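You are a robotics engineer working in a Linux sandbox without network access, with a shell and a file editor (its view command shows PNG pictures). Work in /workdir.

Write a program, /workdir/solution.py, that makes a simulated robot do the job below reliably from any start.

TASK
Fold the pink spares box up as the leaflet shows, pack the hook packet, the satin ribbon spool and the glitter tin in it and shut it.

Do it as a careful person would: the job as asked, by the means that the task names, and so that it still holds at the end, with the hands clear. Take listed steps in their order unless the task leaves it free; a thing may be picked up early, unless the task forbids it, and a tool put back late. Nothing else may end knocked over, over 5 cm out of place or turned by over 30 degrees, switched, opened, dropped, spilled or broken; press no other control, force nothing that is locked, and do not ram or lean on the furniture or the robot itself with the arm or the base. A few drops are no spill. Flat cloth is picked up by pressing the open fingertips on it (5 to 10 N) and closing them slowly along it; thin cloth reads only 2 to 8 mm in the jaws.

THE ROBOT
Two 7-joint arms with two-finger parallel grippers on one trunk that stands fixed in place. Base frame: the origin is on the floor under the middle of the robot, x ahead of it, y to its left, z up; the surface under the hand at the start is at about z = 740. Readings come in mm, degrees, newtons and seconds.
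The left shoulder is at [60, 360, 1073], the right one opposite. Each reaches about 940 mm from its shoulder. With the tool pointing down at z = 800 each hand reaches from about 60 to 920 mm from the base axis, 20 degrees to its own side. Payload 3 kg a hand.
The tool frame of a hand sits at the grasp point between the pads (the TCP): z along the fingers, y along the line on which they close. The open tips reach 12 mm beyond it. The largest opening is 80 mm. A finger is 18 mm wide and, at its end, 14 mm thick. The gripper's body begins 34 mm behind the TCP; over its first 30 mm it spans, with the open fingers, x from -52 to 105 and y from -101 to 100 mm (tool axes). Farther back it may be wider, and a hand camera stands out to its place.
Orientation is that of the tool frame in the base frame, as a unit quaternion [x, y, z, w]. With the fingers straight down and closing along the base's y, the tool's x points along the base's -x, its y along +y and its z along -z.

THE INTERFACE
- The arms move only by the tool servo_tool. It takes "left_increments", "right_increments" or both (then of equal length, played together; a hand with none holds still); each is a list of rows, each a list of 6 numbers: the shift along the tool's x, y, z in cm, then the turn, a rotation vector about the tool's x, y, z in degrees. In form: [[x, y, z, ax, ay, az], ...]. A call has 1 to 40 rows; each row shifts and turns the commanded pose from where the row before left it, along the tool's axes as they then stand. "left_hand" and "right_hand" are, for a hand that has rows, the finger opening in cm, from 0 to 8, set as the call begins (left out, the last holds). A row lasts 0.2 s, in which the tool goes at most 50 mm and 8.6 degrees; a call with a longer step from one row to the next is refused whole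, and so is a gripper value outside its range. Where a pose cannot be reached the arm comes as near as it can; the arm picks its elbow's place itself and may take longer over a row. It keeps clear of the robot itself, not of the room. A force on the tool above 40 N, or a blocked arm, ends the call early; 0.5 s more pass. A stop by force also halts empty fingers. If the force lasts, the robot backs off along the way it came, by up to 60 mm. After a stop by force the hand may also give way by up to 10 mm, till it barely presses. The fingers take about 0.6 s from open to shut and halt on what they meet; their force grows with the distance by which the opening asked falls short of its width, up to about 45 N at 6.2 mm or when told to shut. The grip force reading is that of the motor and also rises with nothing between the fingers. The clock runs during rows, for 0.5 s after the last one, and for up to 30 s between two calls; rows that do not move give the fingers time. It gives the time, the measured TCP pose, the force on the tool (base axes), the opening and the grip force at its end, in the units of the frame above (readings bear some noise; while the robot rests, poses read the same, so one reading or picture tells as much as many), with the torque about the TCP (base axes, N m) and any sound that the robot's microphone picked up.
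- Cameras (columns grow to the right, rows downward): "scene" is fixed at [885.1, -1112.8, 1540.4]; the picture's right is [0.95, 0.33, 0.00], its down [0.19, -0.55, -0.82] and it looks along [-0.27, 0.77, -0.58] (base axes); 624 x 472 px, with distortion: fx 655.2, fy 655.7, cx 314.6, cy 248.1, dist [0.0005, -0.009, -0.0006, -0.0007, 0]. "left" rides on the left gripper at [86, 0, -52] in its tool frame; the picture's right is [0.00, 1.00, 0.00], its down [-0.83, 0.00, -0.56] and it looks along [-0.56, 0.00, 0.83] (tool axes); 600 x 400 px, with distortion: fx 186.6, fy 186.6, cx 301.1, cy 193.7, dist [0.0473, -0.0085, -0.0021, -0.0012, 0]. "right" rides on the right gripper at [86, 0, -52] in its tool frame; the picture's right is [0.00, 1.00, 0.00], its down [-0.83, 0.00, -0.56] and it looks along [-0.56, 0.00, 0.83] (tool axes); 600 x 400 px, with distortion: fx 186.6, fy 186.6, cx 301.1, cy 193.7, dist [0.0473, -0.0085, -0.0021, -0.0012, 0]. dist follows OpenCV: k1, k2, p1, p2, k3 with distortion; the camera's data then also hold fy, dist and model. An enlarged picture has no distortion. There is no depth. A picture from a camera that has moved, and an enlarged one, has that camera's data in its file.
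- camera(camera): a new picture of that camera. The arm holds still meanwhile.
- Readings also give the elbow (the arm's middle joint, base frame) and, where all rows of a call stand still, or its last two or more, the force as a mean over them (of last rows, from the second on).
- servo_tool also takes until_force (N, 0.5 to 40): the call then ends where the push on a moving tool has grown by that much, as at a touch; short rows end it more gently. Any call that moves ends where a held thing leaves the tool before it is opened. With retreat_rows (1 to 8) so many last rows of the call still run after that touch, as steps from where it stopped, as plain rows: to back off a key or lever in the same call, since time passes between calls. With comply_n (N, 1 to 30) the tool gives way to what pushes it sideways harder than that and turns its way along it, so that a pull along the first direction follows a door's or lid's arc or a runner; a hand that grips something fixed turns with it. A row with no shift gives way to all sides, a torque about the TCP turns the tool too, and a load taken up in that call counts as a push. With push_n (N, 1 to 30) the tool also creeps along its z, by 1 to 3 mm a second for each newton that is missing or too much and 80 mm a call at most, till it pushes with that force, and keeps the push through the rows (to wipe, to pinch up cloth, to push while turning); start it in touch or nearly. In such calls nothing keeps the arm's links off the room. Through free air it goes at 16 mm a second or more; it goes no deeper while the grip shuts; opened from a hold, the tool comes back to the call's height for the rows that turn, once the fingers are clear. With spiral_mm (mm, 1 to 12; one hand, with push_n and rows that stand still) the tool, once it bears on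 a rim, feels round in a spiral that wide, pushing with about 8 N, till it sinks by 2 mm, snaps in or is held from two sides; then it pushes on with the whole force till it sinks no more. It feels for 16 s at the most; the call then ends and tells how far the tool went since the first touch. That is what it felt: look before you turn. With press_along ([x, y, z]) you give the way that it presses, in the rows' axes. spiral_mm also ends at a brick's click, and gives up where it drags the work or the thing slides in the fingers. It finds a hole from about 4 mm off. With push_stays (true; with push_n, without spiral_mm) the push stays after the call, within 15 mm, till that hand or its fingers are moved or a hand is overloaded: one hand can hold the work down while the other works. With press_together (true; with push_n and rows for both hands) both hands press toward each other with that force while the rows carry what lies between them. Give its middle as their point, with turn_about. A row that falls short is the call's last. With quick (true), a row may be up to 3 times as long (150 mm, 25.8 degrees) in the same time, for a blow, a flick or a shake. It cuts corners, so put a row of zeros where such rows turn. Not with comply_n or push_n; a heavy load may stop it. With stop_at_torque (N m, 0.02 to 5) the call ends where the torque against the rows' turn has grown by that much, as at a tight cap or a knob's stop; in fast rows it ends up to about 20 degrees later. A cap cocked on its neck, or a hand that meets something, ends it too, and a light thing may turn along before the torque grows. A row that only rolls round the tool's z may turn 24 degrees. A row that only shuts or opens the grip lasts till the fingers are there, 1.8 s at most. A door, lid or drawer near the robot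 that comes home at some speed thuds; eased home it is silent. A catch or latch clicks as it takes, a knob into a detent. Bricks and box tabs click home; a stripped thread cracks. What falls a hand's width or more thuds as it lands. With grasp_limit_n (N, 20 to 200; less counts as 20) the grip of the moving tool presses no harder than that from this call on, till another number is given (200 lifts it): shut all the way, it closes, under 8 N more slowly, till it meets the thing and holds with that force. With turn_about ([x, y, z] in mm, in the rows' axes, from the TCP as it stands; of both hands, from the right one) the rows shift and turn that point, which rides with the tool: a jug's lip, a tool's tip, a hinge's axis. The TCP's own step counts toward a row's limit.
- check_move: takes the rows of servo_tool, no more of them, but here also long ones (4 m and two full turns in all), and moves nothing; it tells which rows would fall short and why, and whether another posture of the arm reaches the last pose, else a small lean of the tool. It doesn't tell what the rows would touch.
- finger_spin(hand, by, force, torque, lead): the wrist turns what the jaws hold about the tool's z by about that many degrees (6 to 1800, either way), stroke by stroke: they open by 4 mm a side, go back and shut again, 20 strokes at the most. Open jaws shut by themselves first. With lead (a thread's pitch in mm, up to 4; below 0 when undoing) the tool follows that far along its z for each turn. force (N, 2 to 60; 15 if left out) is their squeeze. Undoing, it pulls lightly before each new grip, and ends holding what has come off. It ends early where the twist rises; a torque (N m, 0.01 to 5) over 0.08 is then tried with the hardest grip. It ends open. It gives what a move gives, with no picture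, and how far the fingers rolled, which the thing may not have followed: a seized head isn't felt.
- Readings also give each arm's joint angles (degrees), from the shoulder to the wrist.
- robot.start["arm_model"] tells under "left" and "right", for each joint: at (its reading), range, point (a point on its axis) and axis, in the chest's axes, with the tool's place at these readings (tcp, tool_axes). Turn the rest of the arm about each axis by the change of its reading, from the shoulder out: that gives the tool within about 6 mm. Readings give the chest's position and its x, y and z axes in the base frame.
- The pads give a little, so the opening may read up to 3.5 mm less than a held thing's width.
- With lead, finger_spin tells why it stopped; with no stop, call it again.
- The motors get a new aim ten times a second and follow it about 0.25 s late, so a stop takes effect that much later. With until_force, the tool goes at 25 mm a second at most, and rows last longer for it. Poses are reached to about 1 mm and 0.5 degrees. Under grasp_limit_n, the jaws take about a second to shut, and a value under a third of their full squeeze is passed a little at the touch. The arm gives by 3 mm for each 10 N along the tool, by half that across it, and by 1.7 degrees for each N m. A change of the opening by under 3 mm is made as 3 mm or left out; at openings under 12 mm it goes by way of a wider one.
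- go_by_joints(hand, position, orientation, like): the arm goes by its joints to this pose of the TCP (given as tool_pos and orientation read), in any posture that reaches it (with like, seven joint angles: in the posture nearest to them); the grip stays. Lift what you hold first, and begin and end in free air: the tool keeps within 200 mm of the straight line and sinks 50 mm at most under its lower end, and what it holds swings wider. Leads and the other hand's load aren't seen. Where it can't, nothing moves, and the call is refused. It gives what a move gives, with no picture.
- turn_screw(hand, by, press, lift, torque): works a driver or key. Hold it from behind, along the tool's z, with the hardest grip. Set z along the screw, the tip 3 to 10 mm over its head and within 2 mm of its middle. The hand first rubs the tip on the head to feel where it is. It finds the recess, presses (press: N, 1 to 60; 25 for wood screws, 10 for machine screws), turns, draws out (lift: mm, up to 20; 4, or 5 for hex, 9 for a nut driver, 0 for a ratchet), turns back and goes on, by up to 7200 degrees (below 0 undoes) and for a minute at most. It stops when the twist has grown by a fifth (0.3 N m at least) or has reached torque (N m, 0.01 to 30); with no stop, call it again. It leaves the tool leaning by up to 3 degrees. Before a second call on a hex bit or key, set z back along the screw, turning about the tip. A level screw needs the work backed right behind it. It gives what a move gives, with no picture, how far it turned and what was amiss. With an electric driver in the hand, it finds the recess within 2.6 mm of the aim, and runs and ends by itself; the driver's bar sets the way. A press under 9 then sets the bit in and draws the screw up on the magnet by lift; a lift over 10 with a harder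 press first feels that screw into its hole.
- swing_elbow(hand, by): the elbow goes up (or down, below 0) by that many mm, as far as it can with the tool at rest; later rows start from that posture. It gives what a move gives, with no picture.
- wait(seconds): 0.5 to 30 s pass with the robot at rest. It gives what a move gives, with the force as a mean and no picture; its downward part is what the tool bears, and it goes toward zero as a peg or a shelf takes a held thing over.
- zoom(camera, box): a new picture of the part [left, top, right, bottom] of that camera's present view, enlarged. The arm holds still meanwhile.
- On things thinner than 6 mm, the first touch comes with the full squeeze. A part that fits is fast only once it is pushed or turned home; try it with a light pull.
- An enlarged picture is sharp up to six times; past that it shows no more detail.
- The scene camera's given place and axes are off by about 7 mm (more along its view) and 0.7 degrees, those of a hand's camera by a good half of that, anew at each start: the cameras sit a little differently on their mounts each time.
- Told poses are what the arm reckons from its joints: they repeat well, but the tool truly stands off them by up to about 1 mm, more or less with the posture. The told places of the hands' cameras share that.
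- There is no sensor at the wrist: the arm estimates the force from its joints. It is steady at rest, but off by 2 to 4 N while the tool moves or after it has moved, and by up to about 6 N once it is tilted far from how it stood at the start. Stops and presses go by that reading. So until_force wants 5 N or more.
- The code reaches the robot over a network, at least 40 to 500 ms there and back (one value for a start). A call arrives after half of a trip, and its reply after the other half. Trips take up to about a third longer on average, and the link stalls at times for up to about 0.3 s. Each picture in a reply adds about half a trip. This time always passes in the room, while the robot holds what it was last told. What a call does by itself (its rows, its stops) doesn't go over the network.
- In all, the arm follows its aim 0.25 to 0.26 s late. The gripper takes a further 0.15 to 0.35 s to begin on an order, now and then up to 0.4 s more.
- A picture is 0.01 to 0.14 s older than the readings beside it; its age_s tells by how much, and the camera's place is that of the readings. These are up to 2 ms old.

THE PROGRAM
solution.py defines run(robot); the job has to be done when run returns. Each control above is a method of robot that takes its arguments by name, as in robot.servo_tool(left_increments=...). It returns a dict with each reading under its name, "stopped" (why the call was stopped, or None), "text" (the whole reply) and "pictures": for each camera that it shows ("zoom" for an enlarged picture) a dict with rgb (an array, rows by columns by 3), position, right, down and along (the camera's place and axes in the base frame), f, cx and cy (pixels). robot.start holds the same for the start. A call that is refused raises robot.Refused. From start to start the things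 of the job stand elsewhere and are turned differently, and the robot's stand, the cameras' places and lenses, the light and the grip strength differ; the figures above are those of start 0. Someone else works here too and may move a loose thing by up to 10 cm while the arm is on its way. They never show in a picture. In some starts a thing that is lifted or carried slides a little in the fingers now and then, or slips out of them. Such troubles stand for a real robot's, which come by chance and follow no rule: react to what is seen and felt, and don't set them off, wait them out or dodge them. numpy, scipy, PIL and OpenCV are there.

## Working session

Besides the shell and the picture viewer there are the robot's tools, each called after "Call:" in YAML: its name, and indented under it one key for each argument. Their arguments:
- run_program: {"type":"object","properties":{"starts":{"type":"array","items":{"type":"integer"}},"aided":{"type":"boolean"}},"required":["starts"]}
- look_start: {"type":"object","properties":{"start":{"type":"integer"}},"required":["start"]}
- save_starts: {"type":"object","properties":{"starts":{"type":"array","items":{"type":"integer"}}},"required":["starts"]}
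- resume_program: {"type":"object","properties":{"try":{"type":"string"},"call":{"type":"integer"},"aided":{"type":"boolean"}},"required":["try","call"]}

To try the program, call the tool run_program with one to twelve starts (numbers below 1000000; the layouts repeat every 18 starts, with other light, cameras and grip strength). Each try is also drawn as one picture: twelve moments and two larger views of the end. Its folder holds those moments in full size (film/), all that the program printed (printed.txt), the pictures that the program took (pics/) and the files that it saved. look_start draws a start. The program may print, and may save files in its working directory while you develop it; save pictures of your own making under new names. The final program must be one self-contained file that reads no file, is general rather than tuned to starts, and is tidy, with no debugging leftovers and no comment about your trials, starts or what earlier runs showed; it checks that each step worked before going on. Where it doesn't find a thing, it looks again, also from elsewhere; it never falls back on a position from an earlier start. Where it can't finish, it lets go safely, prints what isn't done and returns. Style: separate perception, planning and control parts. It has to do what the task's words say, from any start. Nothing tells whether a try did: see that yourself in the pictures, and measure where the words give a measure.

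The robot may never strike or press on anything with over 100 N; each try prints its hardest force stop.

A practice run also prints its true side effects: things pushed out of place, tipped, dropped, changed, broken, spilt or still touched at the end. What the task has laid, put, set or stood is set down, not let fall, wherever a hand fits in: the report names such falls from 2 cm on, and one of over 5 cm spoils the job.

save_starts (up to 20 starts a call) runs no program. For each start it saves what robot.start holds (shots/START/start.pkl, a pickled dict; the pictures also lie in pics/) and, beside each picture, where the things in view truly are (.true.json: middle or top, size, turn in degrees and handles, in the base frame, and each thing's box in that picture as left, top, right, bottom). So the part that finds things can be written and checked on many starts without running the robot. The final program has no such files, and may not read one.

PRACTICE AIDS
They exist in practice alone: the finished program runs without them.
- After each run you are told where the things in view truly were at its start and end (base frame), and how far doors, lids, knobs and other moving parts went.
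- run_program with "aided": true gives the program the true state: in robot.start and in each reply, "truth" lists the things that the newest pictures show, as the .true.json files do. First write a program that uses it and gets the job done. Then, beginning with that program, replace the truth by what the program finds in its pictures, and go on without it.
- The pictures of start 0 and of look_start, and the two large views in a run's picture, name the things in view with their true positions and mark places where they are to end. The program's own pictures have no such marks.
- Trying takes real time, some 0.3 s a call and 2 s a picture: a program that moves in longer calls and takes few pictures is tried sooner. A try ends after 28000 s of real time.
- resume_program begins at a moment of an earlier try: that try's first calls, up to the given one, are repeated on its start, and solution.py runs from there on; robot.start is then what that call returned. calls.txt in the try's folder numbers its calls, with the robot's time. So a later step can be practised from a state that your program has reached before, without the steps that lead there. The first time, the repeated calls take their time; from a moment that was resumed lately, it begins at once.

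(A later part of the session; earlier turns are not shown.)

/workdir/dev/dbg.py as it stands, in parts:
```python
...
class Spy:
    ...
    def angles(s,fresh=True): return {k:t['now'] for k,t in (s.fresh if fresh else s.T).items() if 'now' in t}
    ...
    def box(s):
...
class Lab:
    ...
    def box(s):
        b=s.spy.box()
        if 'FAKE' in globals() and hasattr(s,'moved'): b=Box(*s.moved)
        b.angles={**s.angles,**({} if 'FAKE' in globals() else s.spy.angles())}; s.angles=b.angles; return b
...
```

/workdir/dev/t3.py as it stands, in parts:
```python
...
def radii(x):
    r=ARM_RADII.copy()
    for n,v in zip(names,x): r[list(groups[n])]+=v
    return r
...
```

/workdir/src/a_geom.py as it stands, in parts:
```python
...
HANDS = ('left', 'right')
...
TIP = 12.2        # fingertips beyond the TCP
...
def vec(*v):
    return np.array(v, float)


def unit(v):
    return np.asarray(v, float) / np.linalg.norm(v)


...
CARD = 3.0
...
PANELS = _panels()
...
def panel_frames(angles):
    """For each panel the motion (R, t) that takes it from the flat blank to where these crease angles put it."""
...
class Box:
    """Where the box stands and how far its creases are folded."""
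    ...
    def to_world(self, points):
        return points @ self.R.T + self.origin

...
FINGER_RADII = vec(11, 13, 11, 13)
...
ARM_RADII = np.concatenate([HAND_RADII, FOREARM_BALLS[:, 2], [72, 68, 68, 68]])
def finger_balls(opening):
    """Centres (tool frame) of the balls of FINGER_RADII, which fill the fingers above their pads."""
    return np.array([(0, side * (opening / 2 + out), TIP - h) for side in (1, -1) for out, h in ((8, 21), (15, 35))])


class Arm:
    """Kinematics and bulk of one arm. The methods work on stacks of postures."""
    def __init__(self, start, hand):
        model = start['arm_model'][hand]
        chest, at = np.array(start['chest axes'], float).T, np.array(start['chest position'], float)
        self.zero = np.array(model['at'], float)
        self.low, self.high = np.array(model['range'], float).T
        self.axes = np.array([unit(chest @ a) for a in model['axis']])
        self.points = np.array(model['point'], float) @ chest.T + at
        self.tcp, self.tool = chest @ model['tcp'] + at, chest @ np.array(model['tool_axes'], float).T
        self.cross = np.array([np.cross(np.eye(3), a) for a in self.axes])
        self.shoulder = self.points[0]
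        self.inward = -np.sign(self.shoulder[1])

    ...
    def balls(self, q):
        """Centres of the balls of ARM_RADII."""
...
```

View /workdir/dev/m.png

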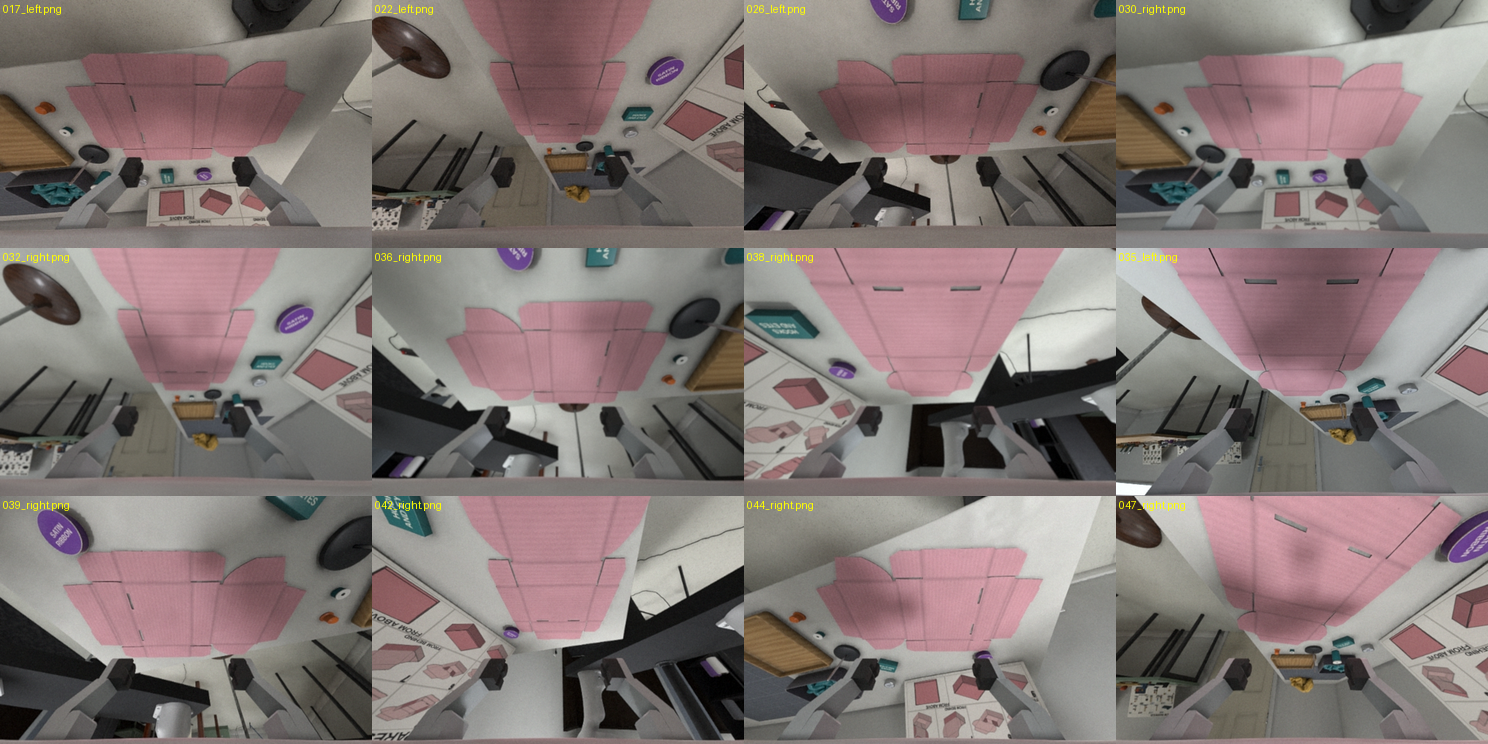

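```bash
cd /workdir && cat > src/b_see.py <<'E'


# ======================================================================== perception: pictures

def ramp(value, low, high):
    return np.clip((value - low) / (high - low), 0, 1)


def sample(image, pixels):
    """Values of an image at a table of pixel positions; zero outside it."""
    pixels = pixels.astype(np.float32)
    return cv2.remap(image.astype(np.float32), pixels[..., 0], pixels[..., 1], cv2.INTER_LINEAR)


class View:
    """A picture freed of distortion, with the camera that took it and the parts that the robot does not hide."""

    def __init__(self, picture, mount, robot_balls):
        self.mount = mount          # how the camera is off its told place: shift and turn in its own axes
        self.told = vec(*picture['position']), np.column_stack([unit(picture[k]) for k in ('right', 'down', 'along')])
        self.K = np.array([[picture['f'], 0, picture['cx']], [0, picture.get('fy', picture['f']), picture['cy']], [0, 0, 1]])
        self.size = picture['rgb'].shape[1::-1]
        maps = cv2.initUndistortRectifyMap(self.K, np.array(picture.get('dist', np.zeros(5))), None, self.K, self.size, cv2.CV_32FC1)
        self.rgb = cv2.remap(picture['rgb'].astype(np.float32), *maps, cv2.INTER_CUBIC, borderMode=cv2.BORDER_REPLICATE)
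        inside = (maps[0] > 1) & (maps[0] < self.size[0] - 2) & (maps[1] > 1) & (maps[1] < self.size[1] - 2)
        self.clear = inside & ~self.hidden_by(*robot_balls)
        r, g, b = cv2.split(cv2.GaussianBlur(self.rgb, (0, 0), 0.7))
        self.redness = r - g
        self.pink = ramp((r - g) / (r + g + 12), 0.07, 0.13) * ramp((b - g) / (np.abs(r - g) + 6), -0.4, -0.25) * ramp((r - b) / (r + b + 12), 0, 0.03)

    def camera(self, mount=None):
        mount = self.mount if mount is None else mount
        position, axes = self.told
        return position + axes @ mount[:3], axes @ cv2.Rodrigues(np.radians(mount[3:]))[0]

    def project(self, points, mount=None):
        position, axes = self.camera(mount)
        local = (points - position) @ axes @ self.K.T
        return local[..., :2] / np.maximum(local[..., 2:], 1e-3)

    def rays(self, pixels):
        return np.concatenate([pixels, np.ones_like(pixels[..., :1])], -1) @ np.linalg.inv(self.K).T @ self.camera()[1].T

    def on_level(self, pixels, z):
        position, rays = self.camera()[0], self.rays(pixels)
        return position + rays * ((z - position[2]) / rays[..., 2])[..., None]

    def level_to_pixels(self, z):
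        """The homography from (x, y) at a height to the picture."""
        position, axes = self.camera()
        return self.K @ axes.T @ np.column_stack([X, Y, z * Z - position])

    def hidden_by(self, centres, radii):
        rays = self.rays(np.mgrid[1.5:self.size[0]:4, 1.5:self.size[1]:4].T)
        rays /= np.linalg.norm(rays, axis=-1, keepdims=True)
        toward = centres - self.camera()[0]
        distance = np.linalg.norm(toward, axis=1)
        apart = distance > radii + 14
        cosine = np.sqrt(1 - (radii[apart] / distance[apart]) ** 2)
        hidden = (rays @ (toward[apart] / distance[apart, None]).T > cosine).any(-1)
        return cv2.resize(cv2.dilate(hidden.astype(np.uint8), np.ones((3, 3))), self.size, interpolation=cv2.INTER_NEAREST) > 0

    def fill(self, image, corners, value):
        """Paints a flat convex polygon, cut off just ahead of the camera."""
        position, axes = self.camera()
        depth = (corners - position) @ axes[:, 2] - 8
        kept = []
        for a, b, da, db in zip(corners, np.roll(corners, -1, 0), depth, np.roll(depth, -1)):
            kept += [a] * int(da > 0) + ([a + (b - a) * da / (da - db)] if da * db < 0 else [])
        if len(kept) > 2:
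            cv2.fillConvexPoly(image, np.round(self.project(np.array(kept)) * 16).astype(np.int32), value, shift=4)


class Plan:
    """A top view of a square piece of a level."""

    def __init__(self, middle, half, cell):
        self.corner, self.cell, self.count = middle[:2] - half, cell, int(2 * half / cell) + 1

    def warp(self, view, image, z):
        to_level = np.array([[self.cell, 0, self.corner[0]], [0, self.cell, self.corner[1]], [0, 0, 1]])
        homography = view.level_to_pixels(z) @ to_level
        ahead = np.mgrid[:self.count, :self.count].T @ homography[2, :2] + homography[2, 2] > 1
        top = cv2.warpPerspective(image.astype(np.float32), homography, (self.count,) * 2, flags=cv2.INTER_LINEAR | cv2.WARP_INVERSE_MAP)
        return (top.T * ahead.T).T

    def place(self, column, row):
        return self.corner + self.cell * vec(column, row)


# ======================================================================== perception: the box

def _edge_samples(outline, step=4.0):
    """Points along a panel's outline, and points a little way outside them."""
    points, beyond = [], []
    for a, b in zip(outline, np.roll(outline, -1, 0)):
        out = unit(np.cross(b - a, Z))
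        out *= np.sign(out @ (a - outline.mean(0)))
        count = int(np.linalg.norm(b - a) / step)
        for share in (np.arange(count)[1:] / count if count > 2 else []):
            points.append(a + share * (b - a))
            beyond.append(out)
    return np.array(points), np.array(beyond)


EDGE_SAMPLES = {name: _edge_samples(panel.outline) for name, panel in PANELS.items()}
Edges = namedtuple('Edges', 'names points pixels normals')      # points as on the flat blank, and where they are seen


def world_frames(box):
    return {name: (box.R @ R, box.to_world(t)) for name, (R, t) in panel_frames(box.angles).items()}


def facing(view, frame):
    """The offset from a panel's middle plane to the face that the camera sees."""
    R, t = frame
    return CARD / 2 * Z * np.sign((view.camera()[0] - t) @ R[:, 2] - CARD / 2)


def draw(view, box):
    """The box as the camera would see it: each panel's number, and 0 beside it."""
    labels = np.zeros(view.size[::-1], np.uint8)
    frames = world_frames(box)
    corners = {name: (PANELS[name].outline + facing(view, frames[name])) @ R.T + t for name, (R, t) in frames.items()}
    for name in sorted(corners, key=lambda name: corners[name][:, 2].mean()):
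        view.fill(labels, corners[name], list(PANELS).index(name) + 1)
    return labels


def find_edges(view, box, reach):
    """Pairs points of the box's outline with the nearest border of pink in the picture."""
    labels, frames = draw(view, box), world_frames(box)
    names, points, placed, beyond = [], [], [], []
    for name, (R, t) in frames.items():
        flat = EDGE_SAMPLES[name][0] + facing(view, frames[name])
        names += [name] * len(flat)
        points.append(flat)
        placed.append(flat @ R.T + t)
        beyond.append(np.stack([EDGE_SAMPLES[name][1] @ R.T, np.cross(EDGE_SAMPLES[name][1], Z) @ R.T], 1))
    names, points, placed, beyond = np.array(names), np.concatenate(points), np.concatenate(placed), np.concatenate(beyond)
    pixels = view.project(placed)
    outward, along = (view.project(placed + 0.5 * beyond[:, i]) - pixels for i in (0, 1))
    normals = along[:, ::-1] * (1, -1) / (np.linalg.norm(along, axis=1, keepdims=True) + 1e-9)
    normals *= np.sign((normals * outward).sum(1))[:, None]

    def across(image, offsets):
        return sample(image, pixels[:, None] + offsets[:, None] * normals[:, None])

    on_outline = (across(labels > 0, vec(-2.5, -4)).min(1) > 0.9) & (across(labels > 0, vec(2.5, 4, 6)).max(1) < 0.1)
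    offsets = np.arange(-reach - 4, reach + 4.1, 0.5)
    red, pink, clear = (across(image, offsets) for image in (view.redness, view.pink, view.clear))
    fall = red[:, 6:-10] - red[:, 10:-6]
    border = (pink[:, 2:-14] > 0.6) & (pink[:, :-16] > 0.6) & (pink[:, 14:-2] < 0.45) & (pink[:, 16:] < 0.45) & (clear[:, :-16] * clear[:, 16:] > 0.99)
    best = np.argmax(fall * border / (1 + (offsets[8:-8] / reach) ** 2), 1)
    rows = np.arange(len(best))
    window = np.clip(best[:, None] + np.arange(-4, 5), 0, fall.shape[1] - 1)
    weight = np.maximum(fall[rows[:, None], window] - 0.4 * fall[rows, best, None], 1e-6)
    shift = (weight * offsets[8:-8][window]).sum(1) / weight.sum(1)
    found = on_outline & border[rows, best]
    return Edges(names[found], points[found], (pixels + shift[:, None] * normals)[found], normals[found])


def fit_box(views, box, loose=(), calibrate=False, reaches=(10, 5, 3)):
    """Fits the box's place, its loose creases and, if asked, the cameras' mounts and the table's height to pictures."""
    mounts = list({id(view.mount): view.mount for view in views}.values()) if calibrate else []
    guess = np.concatenate([box.origin, [box.yaw], [box.angles.get(name, 0) for name in loose], *[0 * m for m in mounts]])
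    spread = np.concatenate([[25, 25, 8 if calibrate else 0.02, 8], [6] * len(loose), *[[5, 5, 6, 0.6, 0.6, 0.6]] * len(mounts)])
    values = np.concatenate([guess[:4 + len(loose)], *mounts])

    def unpack(values):
        fitted = Box(*values[:2], values[3], {**box.angles, **dict(zip(loose, values[4:]))}, values[2])
        return fitted, {id(mount): m for mount, m in zip(mounts, values[4 + len(loose):].reshape(-1, 6))}

    def misses(values, matches):
        fitted, offsets = unpack(values)
        frames, errors = world_frames(fitted), []
        for view, edges in zip(views, matches):
            placed = np.empty_like(edges.points)
            for name in set(edges.names):
                placed[edges.names == name] = edges.points[edges.names == name] @ frames[name][0].T + frames[name][1]
            errors.append(((view.project(placed, offsets.get(id(view.mount))) - edges.pixels) * edges.normals).sum(1))
        return np.concatenate(errors)

    for reach in reaches:
        matches = [find_edges(view, unpack(values)[0], reach) for view in views]
        for _ in range(3):
            error = misses(values, matches)
            slopes = np.array([misses(values + 0.05 * step, matches) - error for step in np.eye(len(values))]) / 0.05
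            weight = 0.2 / (1 + (error / (0.22 * reach)) ** 2)
            stiffness = (slopes * weight) @ slopes.T + np.diag(spread ** -2)
            values = values - np.linalg.solve(stiffness, (slopes * weight) @ error + (values - guess) / spread ** 2)
        for mount in mounts:
            mount[:] = unpack(values)[1][id(mount)]
    return unpack(values)[0], np.sqrt(np.diag(np.linalg.inv(stiffness)))[:4 + len(loose)], misses(values, matches)


def search_box(views, box, reach, turns):
    """The place of the box that explains the pink in the pictures best, from a search over the table."""
    cell, half = 4.0, 330
    plan, z = Plan(box.origin, reach + half, cell), box.origin[2] + CARD
    scores = np.zeros((len(turns), plan.count, plan.count))
    for view in views:
        eye = view.camera()[0]
        evidence = plan.warp(view, (2 * view.pink - 1) * view.clear, z)
        for i, turn in enumerate(turns):
            shape = np.zeros((2 * int(half / cell) + 1,) * 2, np.uint8)
            for name, (R, t) in world_frames(Box(*box.origin[:2], box.yaw + turn, box.angles, box.origin[2])).items():
                corners = PANELS[name].outline @ R.T + t
                cast = eye + (corners - eye) * ((eye[2] - z) / np.maximum(eye[2] - corners[:, 2:], 30))
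                cv2.fillConvexPoly(shape, np.round((cast - box.origin)[:, :2] / cell + int(half / cell)).astype(np.int32), 1)
            scores[i] += cv2.filter2D(evidence, -1, 2.0 * shape - cv2.dilate(shape, np.ones((9, 9))), borderType=cv2.BORDER_CONSTANT)
    edge = int(half / cell)
    scores = scores[:, edge:-edge, edge:-edge]
    i, row, column = np.unravel_index(scores.argmax(), scores.shape)
    return Box(*plan.place(column + edge, row + edge), box.yaw + turns[i], box.angles, box.origin[2])


def mismatch(view, box):
    """The share of the box's picture that is not pink, or of its surroundings that is."""
    shape = (draw(view, box) > 0).astype(np.uint8)
    near = (cv2.dilate(shape, np.ones((21, 21))) > 0) & view.clear
    return np.abs(shape - view.pink)[near].sum() / max(near.sum(), 1) if near.sum() > 2000 else 1.0
E
cat > dev/p1.py <<'E'
import sys,pickle,time
exec(''.join(open(f'/workdir/src/{f}').read() for f in('a_geom.py','b_see.py')))
np.set_printoptions(precision=1,suppress=True,linewidth=200)
def robot_balls(arms,reading):
    C=[];r=[]
    for h,arm in arms.items():
        q=np.array(reading[h+'_joint angles'],float)[None]; p=np.array(reading[h+'_tool_pos']); R=Rotation.from_quat(reading[h+'_orientation']).as_matrix(); w=reading[h+'_grip_width']
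        tips=np.array([(0,s*(w/2+7),TIP-hh) for s in(1,-1) for hh in(6,13)]); F=np.vstack([finger_balls(w),tips])
        C+=[arm.balls(q)[0],p+F@R.T]; r+=[ARM_RADII+3,np.r_[FINGER_RADII+3,[12]*4]]
    return np.vstack(C),np.concatenate(r)
def load(run):
    D=pickle.load(open(f'/workdir/runs/{run}/looks.pkl','rb')); arms={h:Arm(D['start'],h) for h in HANDS}; mounts={h:np.zeros(6) for h in HANDS}
    V=[]
    for l in D['looks']:
        v=View(l['pic'],mounts[l['hand']],robot_balls(arms,l['reading'])); v.l=l; V.append(v)
    return D,V,mounts
def overlay(v,box):
    im=v.rgb.clip(0,255).astype(np.uint8).copy(); im[~v.clear]=im[~v.clear]*0.6+np.array([0,0,80]); E=find_edges(v,box,3)
    lab=draw(v,box); c=cv2.Canny((lab>0).astype(np.uint8)*255,50,100)>0; im[c]=(255,255,0)
    for p in E.pixels: im[int(round(p[1])),int(round(p[0]))]=(0,255,0)
    return im
def sheet(ims,cols,name='/workdir/dev/m.png',scale=1):
    ims=[cv2.resize(i,None,fx=scale,fy=scale,interpolation=cv2.INTER_AREA) for i in ims]; ims+=[ims[0]*0]*(-len(ims)%cols)
    cv2.imwrite(name,np.vstack([np.hstack(ims[i:i+cols]) for i in range(0,len(ims),cols)])[...,::-1])
if __name__=='__main__':
  for n in sys.argv[1:]:
    D,V,M=load(f'057_start{n}'); t=time.time(); T=D['looks'][-1]['truth']
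    b=search_box([V[0],V[4]],Box(600,0,0),400,np.arange(0,360,5.)); t1=time.time()-t
    b1,_,e=fit_box(V,b,calibrate=True,reaches=(12,8,4,3,2.5))
    b2,sd,e=fit_box([v for v in V if v.l['tag']=='calib'],b1,calibrate=True,reaches=(3,2.5))
    res=[]
    for k in('side+','side-','front','back','lid','flap'):
        if k in T: res.append(np.array(T[k]['pivot'])-b2.to_world(PANELS[k].hinge))
    print(n,b.origin,b.yaw,'->',b2.origin,round(b2.yaw,2),'sd',sd.round(2),'err',np.mean(res,0),len(e),'rms %.2f'%np.sqrt(np.mean(e**2)),M['left'],M['right'],'%.1f %.1f s'%(t1,time.time()-t))
    print('   single',[(fit_box([v],b2)[0].origin-b2.origin)[:2].round(1).tolist() for v in V[::2]],[round(mismatch(v,b2),2) for v in V[::2]])
  sheet([overlay(v,b2) for v in V[0:1]+V[4:5]+V[8:12]],3,scale=.8)
E
python3 dev/p1.py 0 1 2 7 11 13
```

```text
0 [ 582. -234.  740.] 25.0 -> [ 589.7 -237.2  740.6] 26.47 sd [0.2 0.2 1.4 0.2] err [-0.9 -0.5 -1.1] 1479 rms 0.59 [ 0.3 -0.8  2.7  0.1 -0.4 -0.2] [-1.6  1.2  6.2 -0.4 -0.3  0.7] 0.9 2.1 s
   single [[-3.4, 0.5], [-4.3, -0.1], [0.1, -0.3], [0.0, -0.5], [-0.6, -0.3], [0.0, 0.2], [-0.1, 0.4]] [np.float64(0.03), np.float64(0.03), np.float64(0.03), np.float64(0.03), np.float64(0.02), np.float64(0.02), np.float64(0.02)]
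1 [534.  86. 740.] 70.0 -> [541.1  84.2 740. ] 68.19 sd [0.2 0.2 1.4 0.2] err [ 0.5  0.3 -0.5] 1988 rms 0.74 [ 0.8  5.2 -3.9 -0.4 -0.3 -0. ] [ 0.4  5.2 -0.5 -0.2 -0.1  0.1] 0.9 2.4 s
   single [[1.4, 1.2], [0.5, 1.1], [0.1, -1.9], [-0.7, -1.2], [0.2, 0.3], [0.9, 1.6], [-0.3, -0.2], [-0.2, -0.6]] [np.float64(0.03), np.float64(0.03), np.float64(0.03), np.float64(0.03), np.float64(0.03), np.float64(0.03), np.float64(0.03), np.float64(0.03)]
2 [ 534. -122.  740.] 205.0 -> [ 530.4 -120.2  741.5] 207.32 sd [0.2 0.2 1.1 0.2] err [ 0.4 -0.1 -2. ] 1733 rms 0.67 [ 2.8  0.4  6.2 -0.3 -0.2  0.4] [ 3.7 -2.1  2.3 -0.2  0.1  0. ] 1.0 2.4 s
   single [[-1.4, 1.5], [-1.0, 1.1], [1.5, -1.3], [0.4, 0.1], [-1.0, -0.5], [-0.4, 0.4], [0.5, -0.6], [0.3, -0.2]] [np.float64(0.07), np.float64(0.06), np.float64(0.03), np.float64(0.03), np.float64(0.04), np.float64(0.04), np.float64(0.03), np.float64(0.03)]
7 [670. -54. 740.] 70.0 -> [673.4 -56.7 738.9] 69.18 sd [0.2 0.2 1.4 0.2] err [-0.2 -1.   0.6] 1938 rms 0.97 [-8.9 -2.3  4.9 -0.2  0.4 -0.3] [ 0.5  5.  -1.8  0.1  0.  -0.2] 1.0 2.5 s
   single [[0.8, -1.1], [0.0, -1.0], [0.4, 0.4], [-0.4, 0.7], [-0.8, -2.6], [0.3, -0.9], [-0.4, 0.7], [-0.0, 0.5]] [np.float64(0.03), np.float64(0.03), np.float64(0.02), np.float64(0.02), np.float64(0.03), np.float64(0.03), np.float64(0.03), np.float64(0.03)]
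11 [ 658. -162.  740.] 40.0 -> [ 656.7 -161.8  742.6] 38.13 sd [0.2 0.2 1.6 0.2] err [-0.9 -1.5 -3.1] 1721 rms 0.90 [ 2.1  3.4 -0.8  0.3  0.1  0.5] [ 4.5  0.2 -1.9 -0.  -0.4  0. ] 0.9 2.3 s
   single [[-0.6, 0.3], [-0.8, -0.1], [0.8, -0.2], [0.1, -0.0], [-0.2, -0.3], [-1.3, -4.9], [0.0, 0.6], [-0.3, 0.7]] [np.float64(0.02), np.float64(0.02), np.float64(0.04), np.float64(0.03), np.float64(0.02), np.float64(0.05), np.float64(0.03), np.float64(0.03)]
13 [ 626. -194.  740.] 50.0 -> [ 622.5 -193.6  740.4] 50.85 sd [0.2 0.2 1.6 0.2] err [-0.1  1.9 -0.9] 1472 rms 0.57 [-1.5  0.9 -1.5  0.2  0.4  0.2] [ 1.9  2.1  3.5  0.1  0.2 -0.2] 0.9 2.4 s
   single [[5.0, 2.7], [4.4, 2.5], [-0.8, 0.1], [-0.8, 0.3], [0.9, -0.3], [-0.0, 0.0], [0.2, -0.2]] [np.float64(0.04), np.float64(0.05), np.float64(0.03), np.float64(0.03), np.float64(0.02), np.float64(0.03), np.float64(0.03)]
```

View /workdir/dev/m.png

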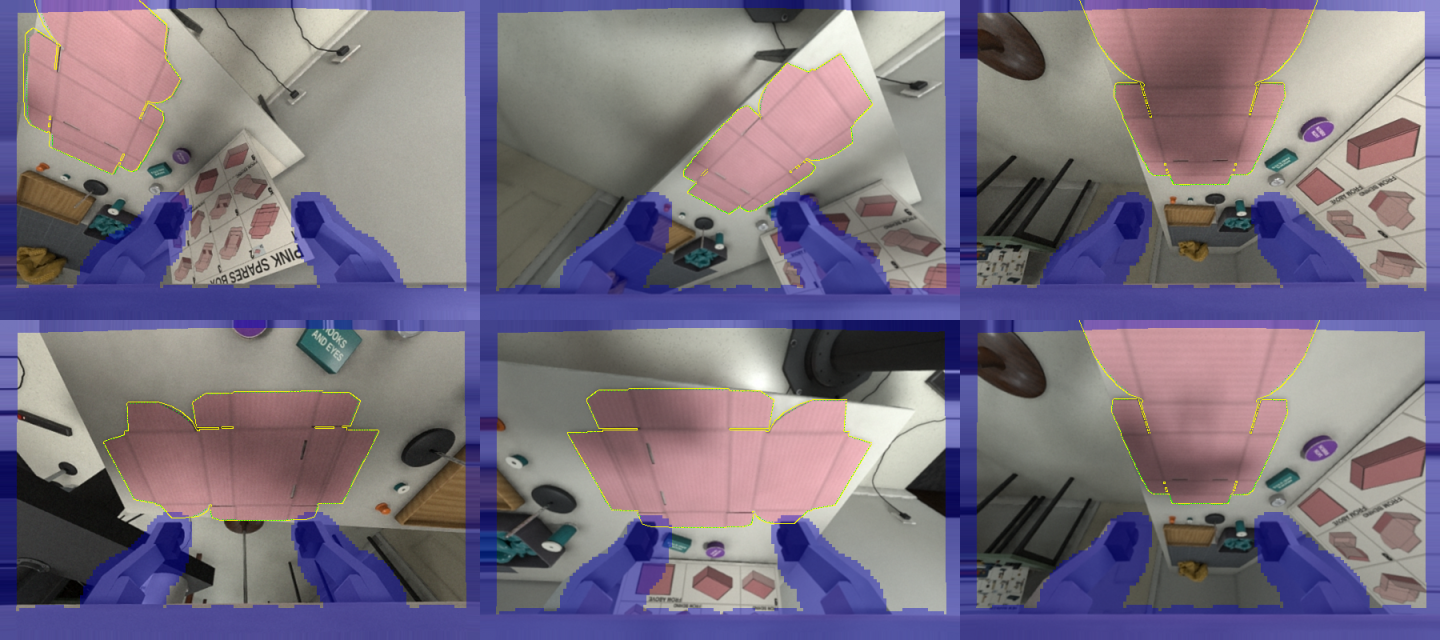

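```bash
cd /workdir; ls; ls dev src; wc -l src/*.py dev/steps.py dev/dbg.py
```

```text
__pycache__
dev
mk.sh
pics
runs
shots
solution.py
src
start0
dev:
c_plan_v1.py
c_plan_v2.py
c_plan_v3.py
c_plan_v4.py
dbg.py
e1.py
e10.py
e2.py
e3.py
e4.py
e5.py
e6.py
e7.py
e8.py
e9.py
fake.py
geo.py
kin.py
lc.sh
leaf.png
lg.sh
lib0.py
m.png
maps.png
mont.py
p1.py
r2.py
rect.py
s1.py
s2.py
s3.py
s4.py
scenes0.png
scenes1.png
scenes2.png
steps.py
study.py
t1.py
t2.py
t3.py
tab.py
why.py
x1.py
x10.py
x11.py
x12.py
x12f.py
x13.py
x14.py
x15.py
x16.py
x2.py
x3.py
x4.py
x5.py
x6.py
x7.py
x8.py
x9.py

src:
a_geom.py
b_see.py
c_plan.py
d_ctrl.py
  264 src/a_geom.py
  222 src/b_see.py
  423 src/c_plan.py
  155 src/d_ctrl.py
   46 dev/steps.py
   98 dev/dbg.py
 1208 total
```

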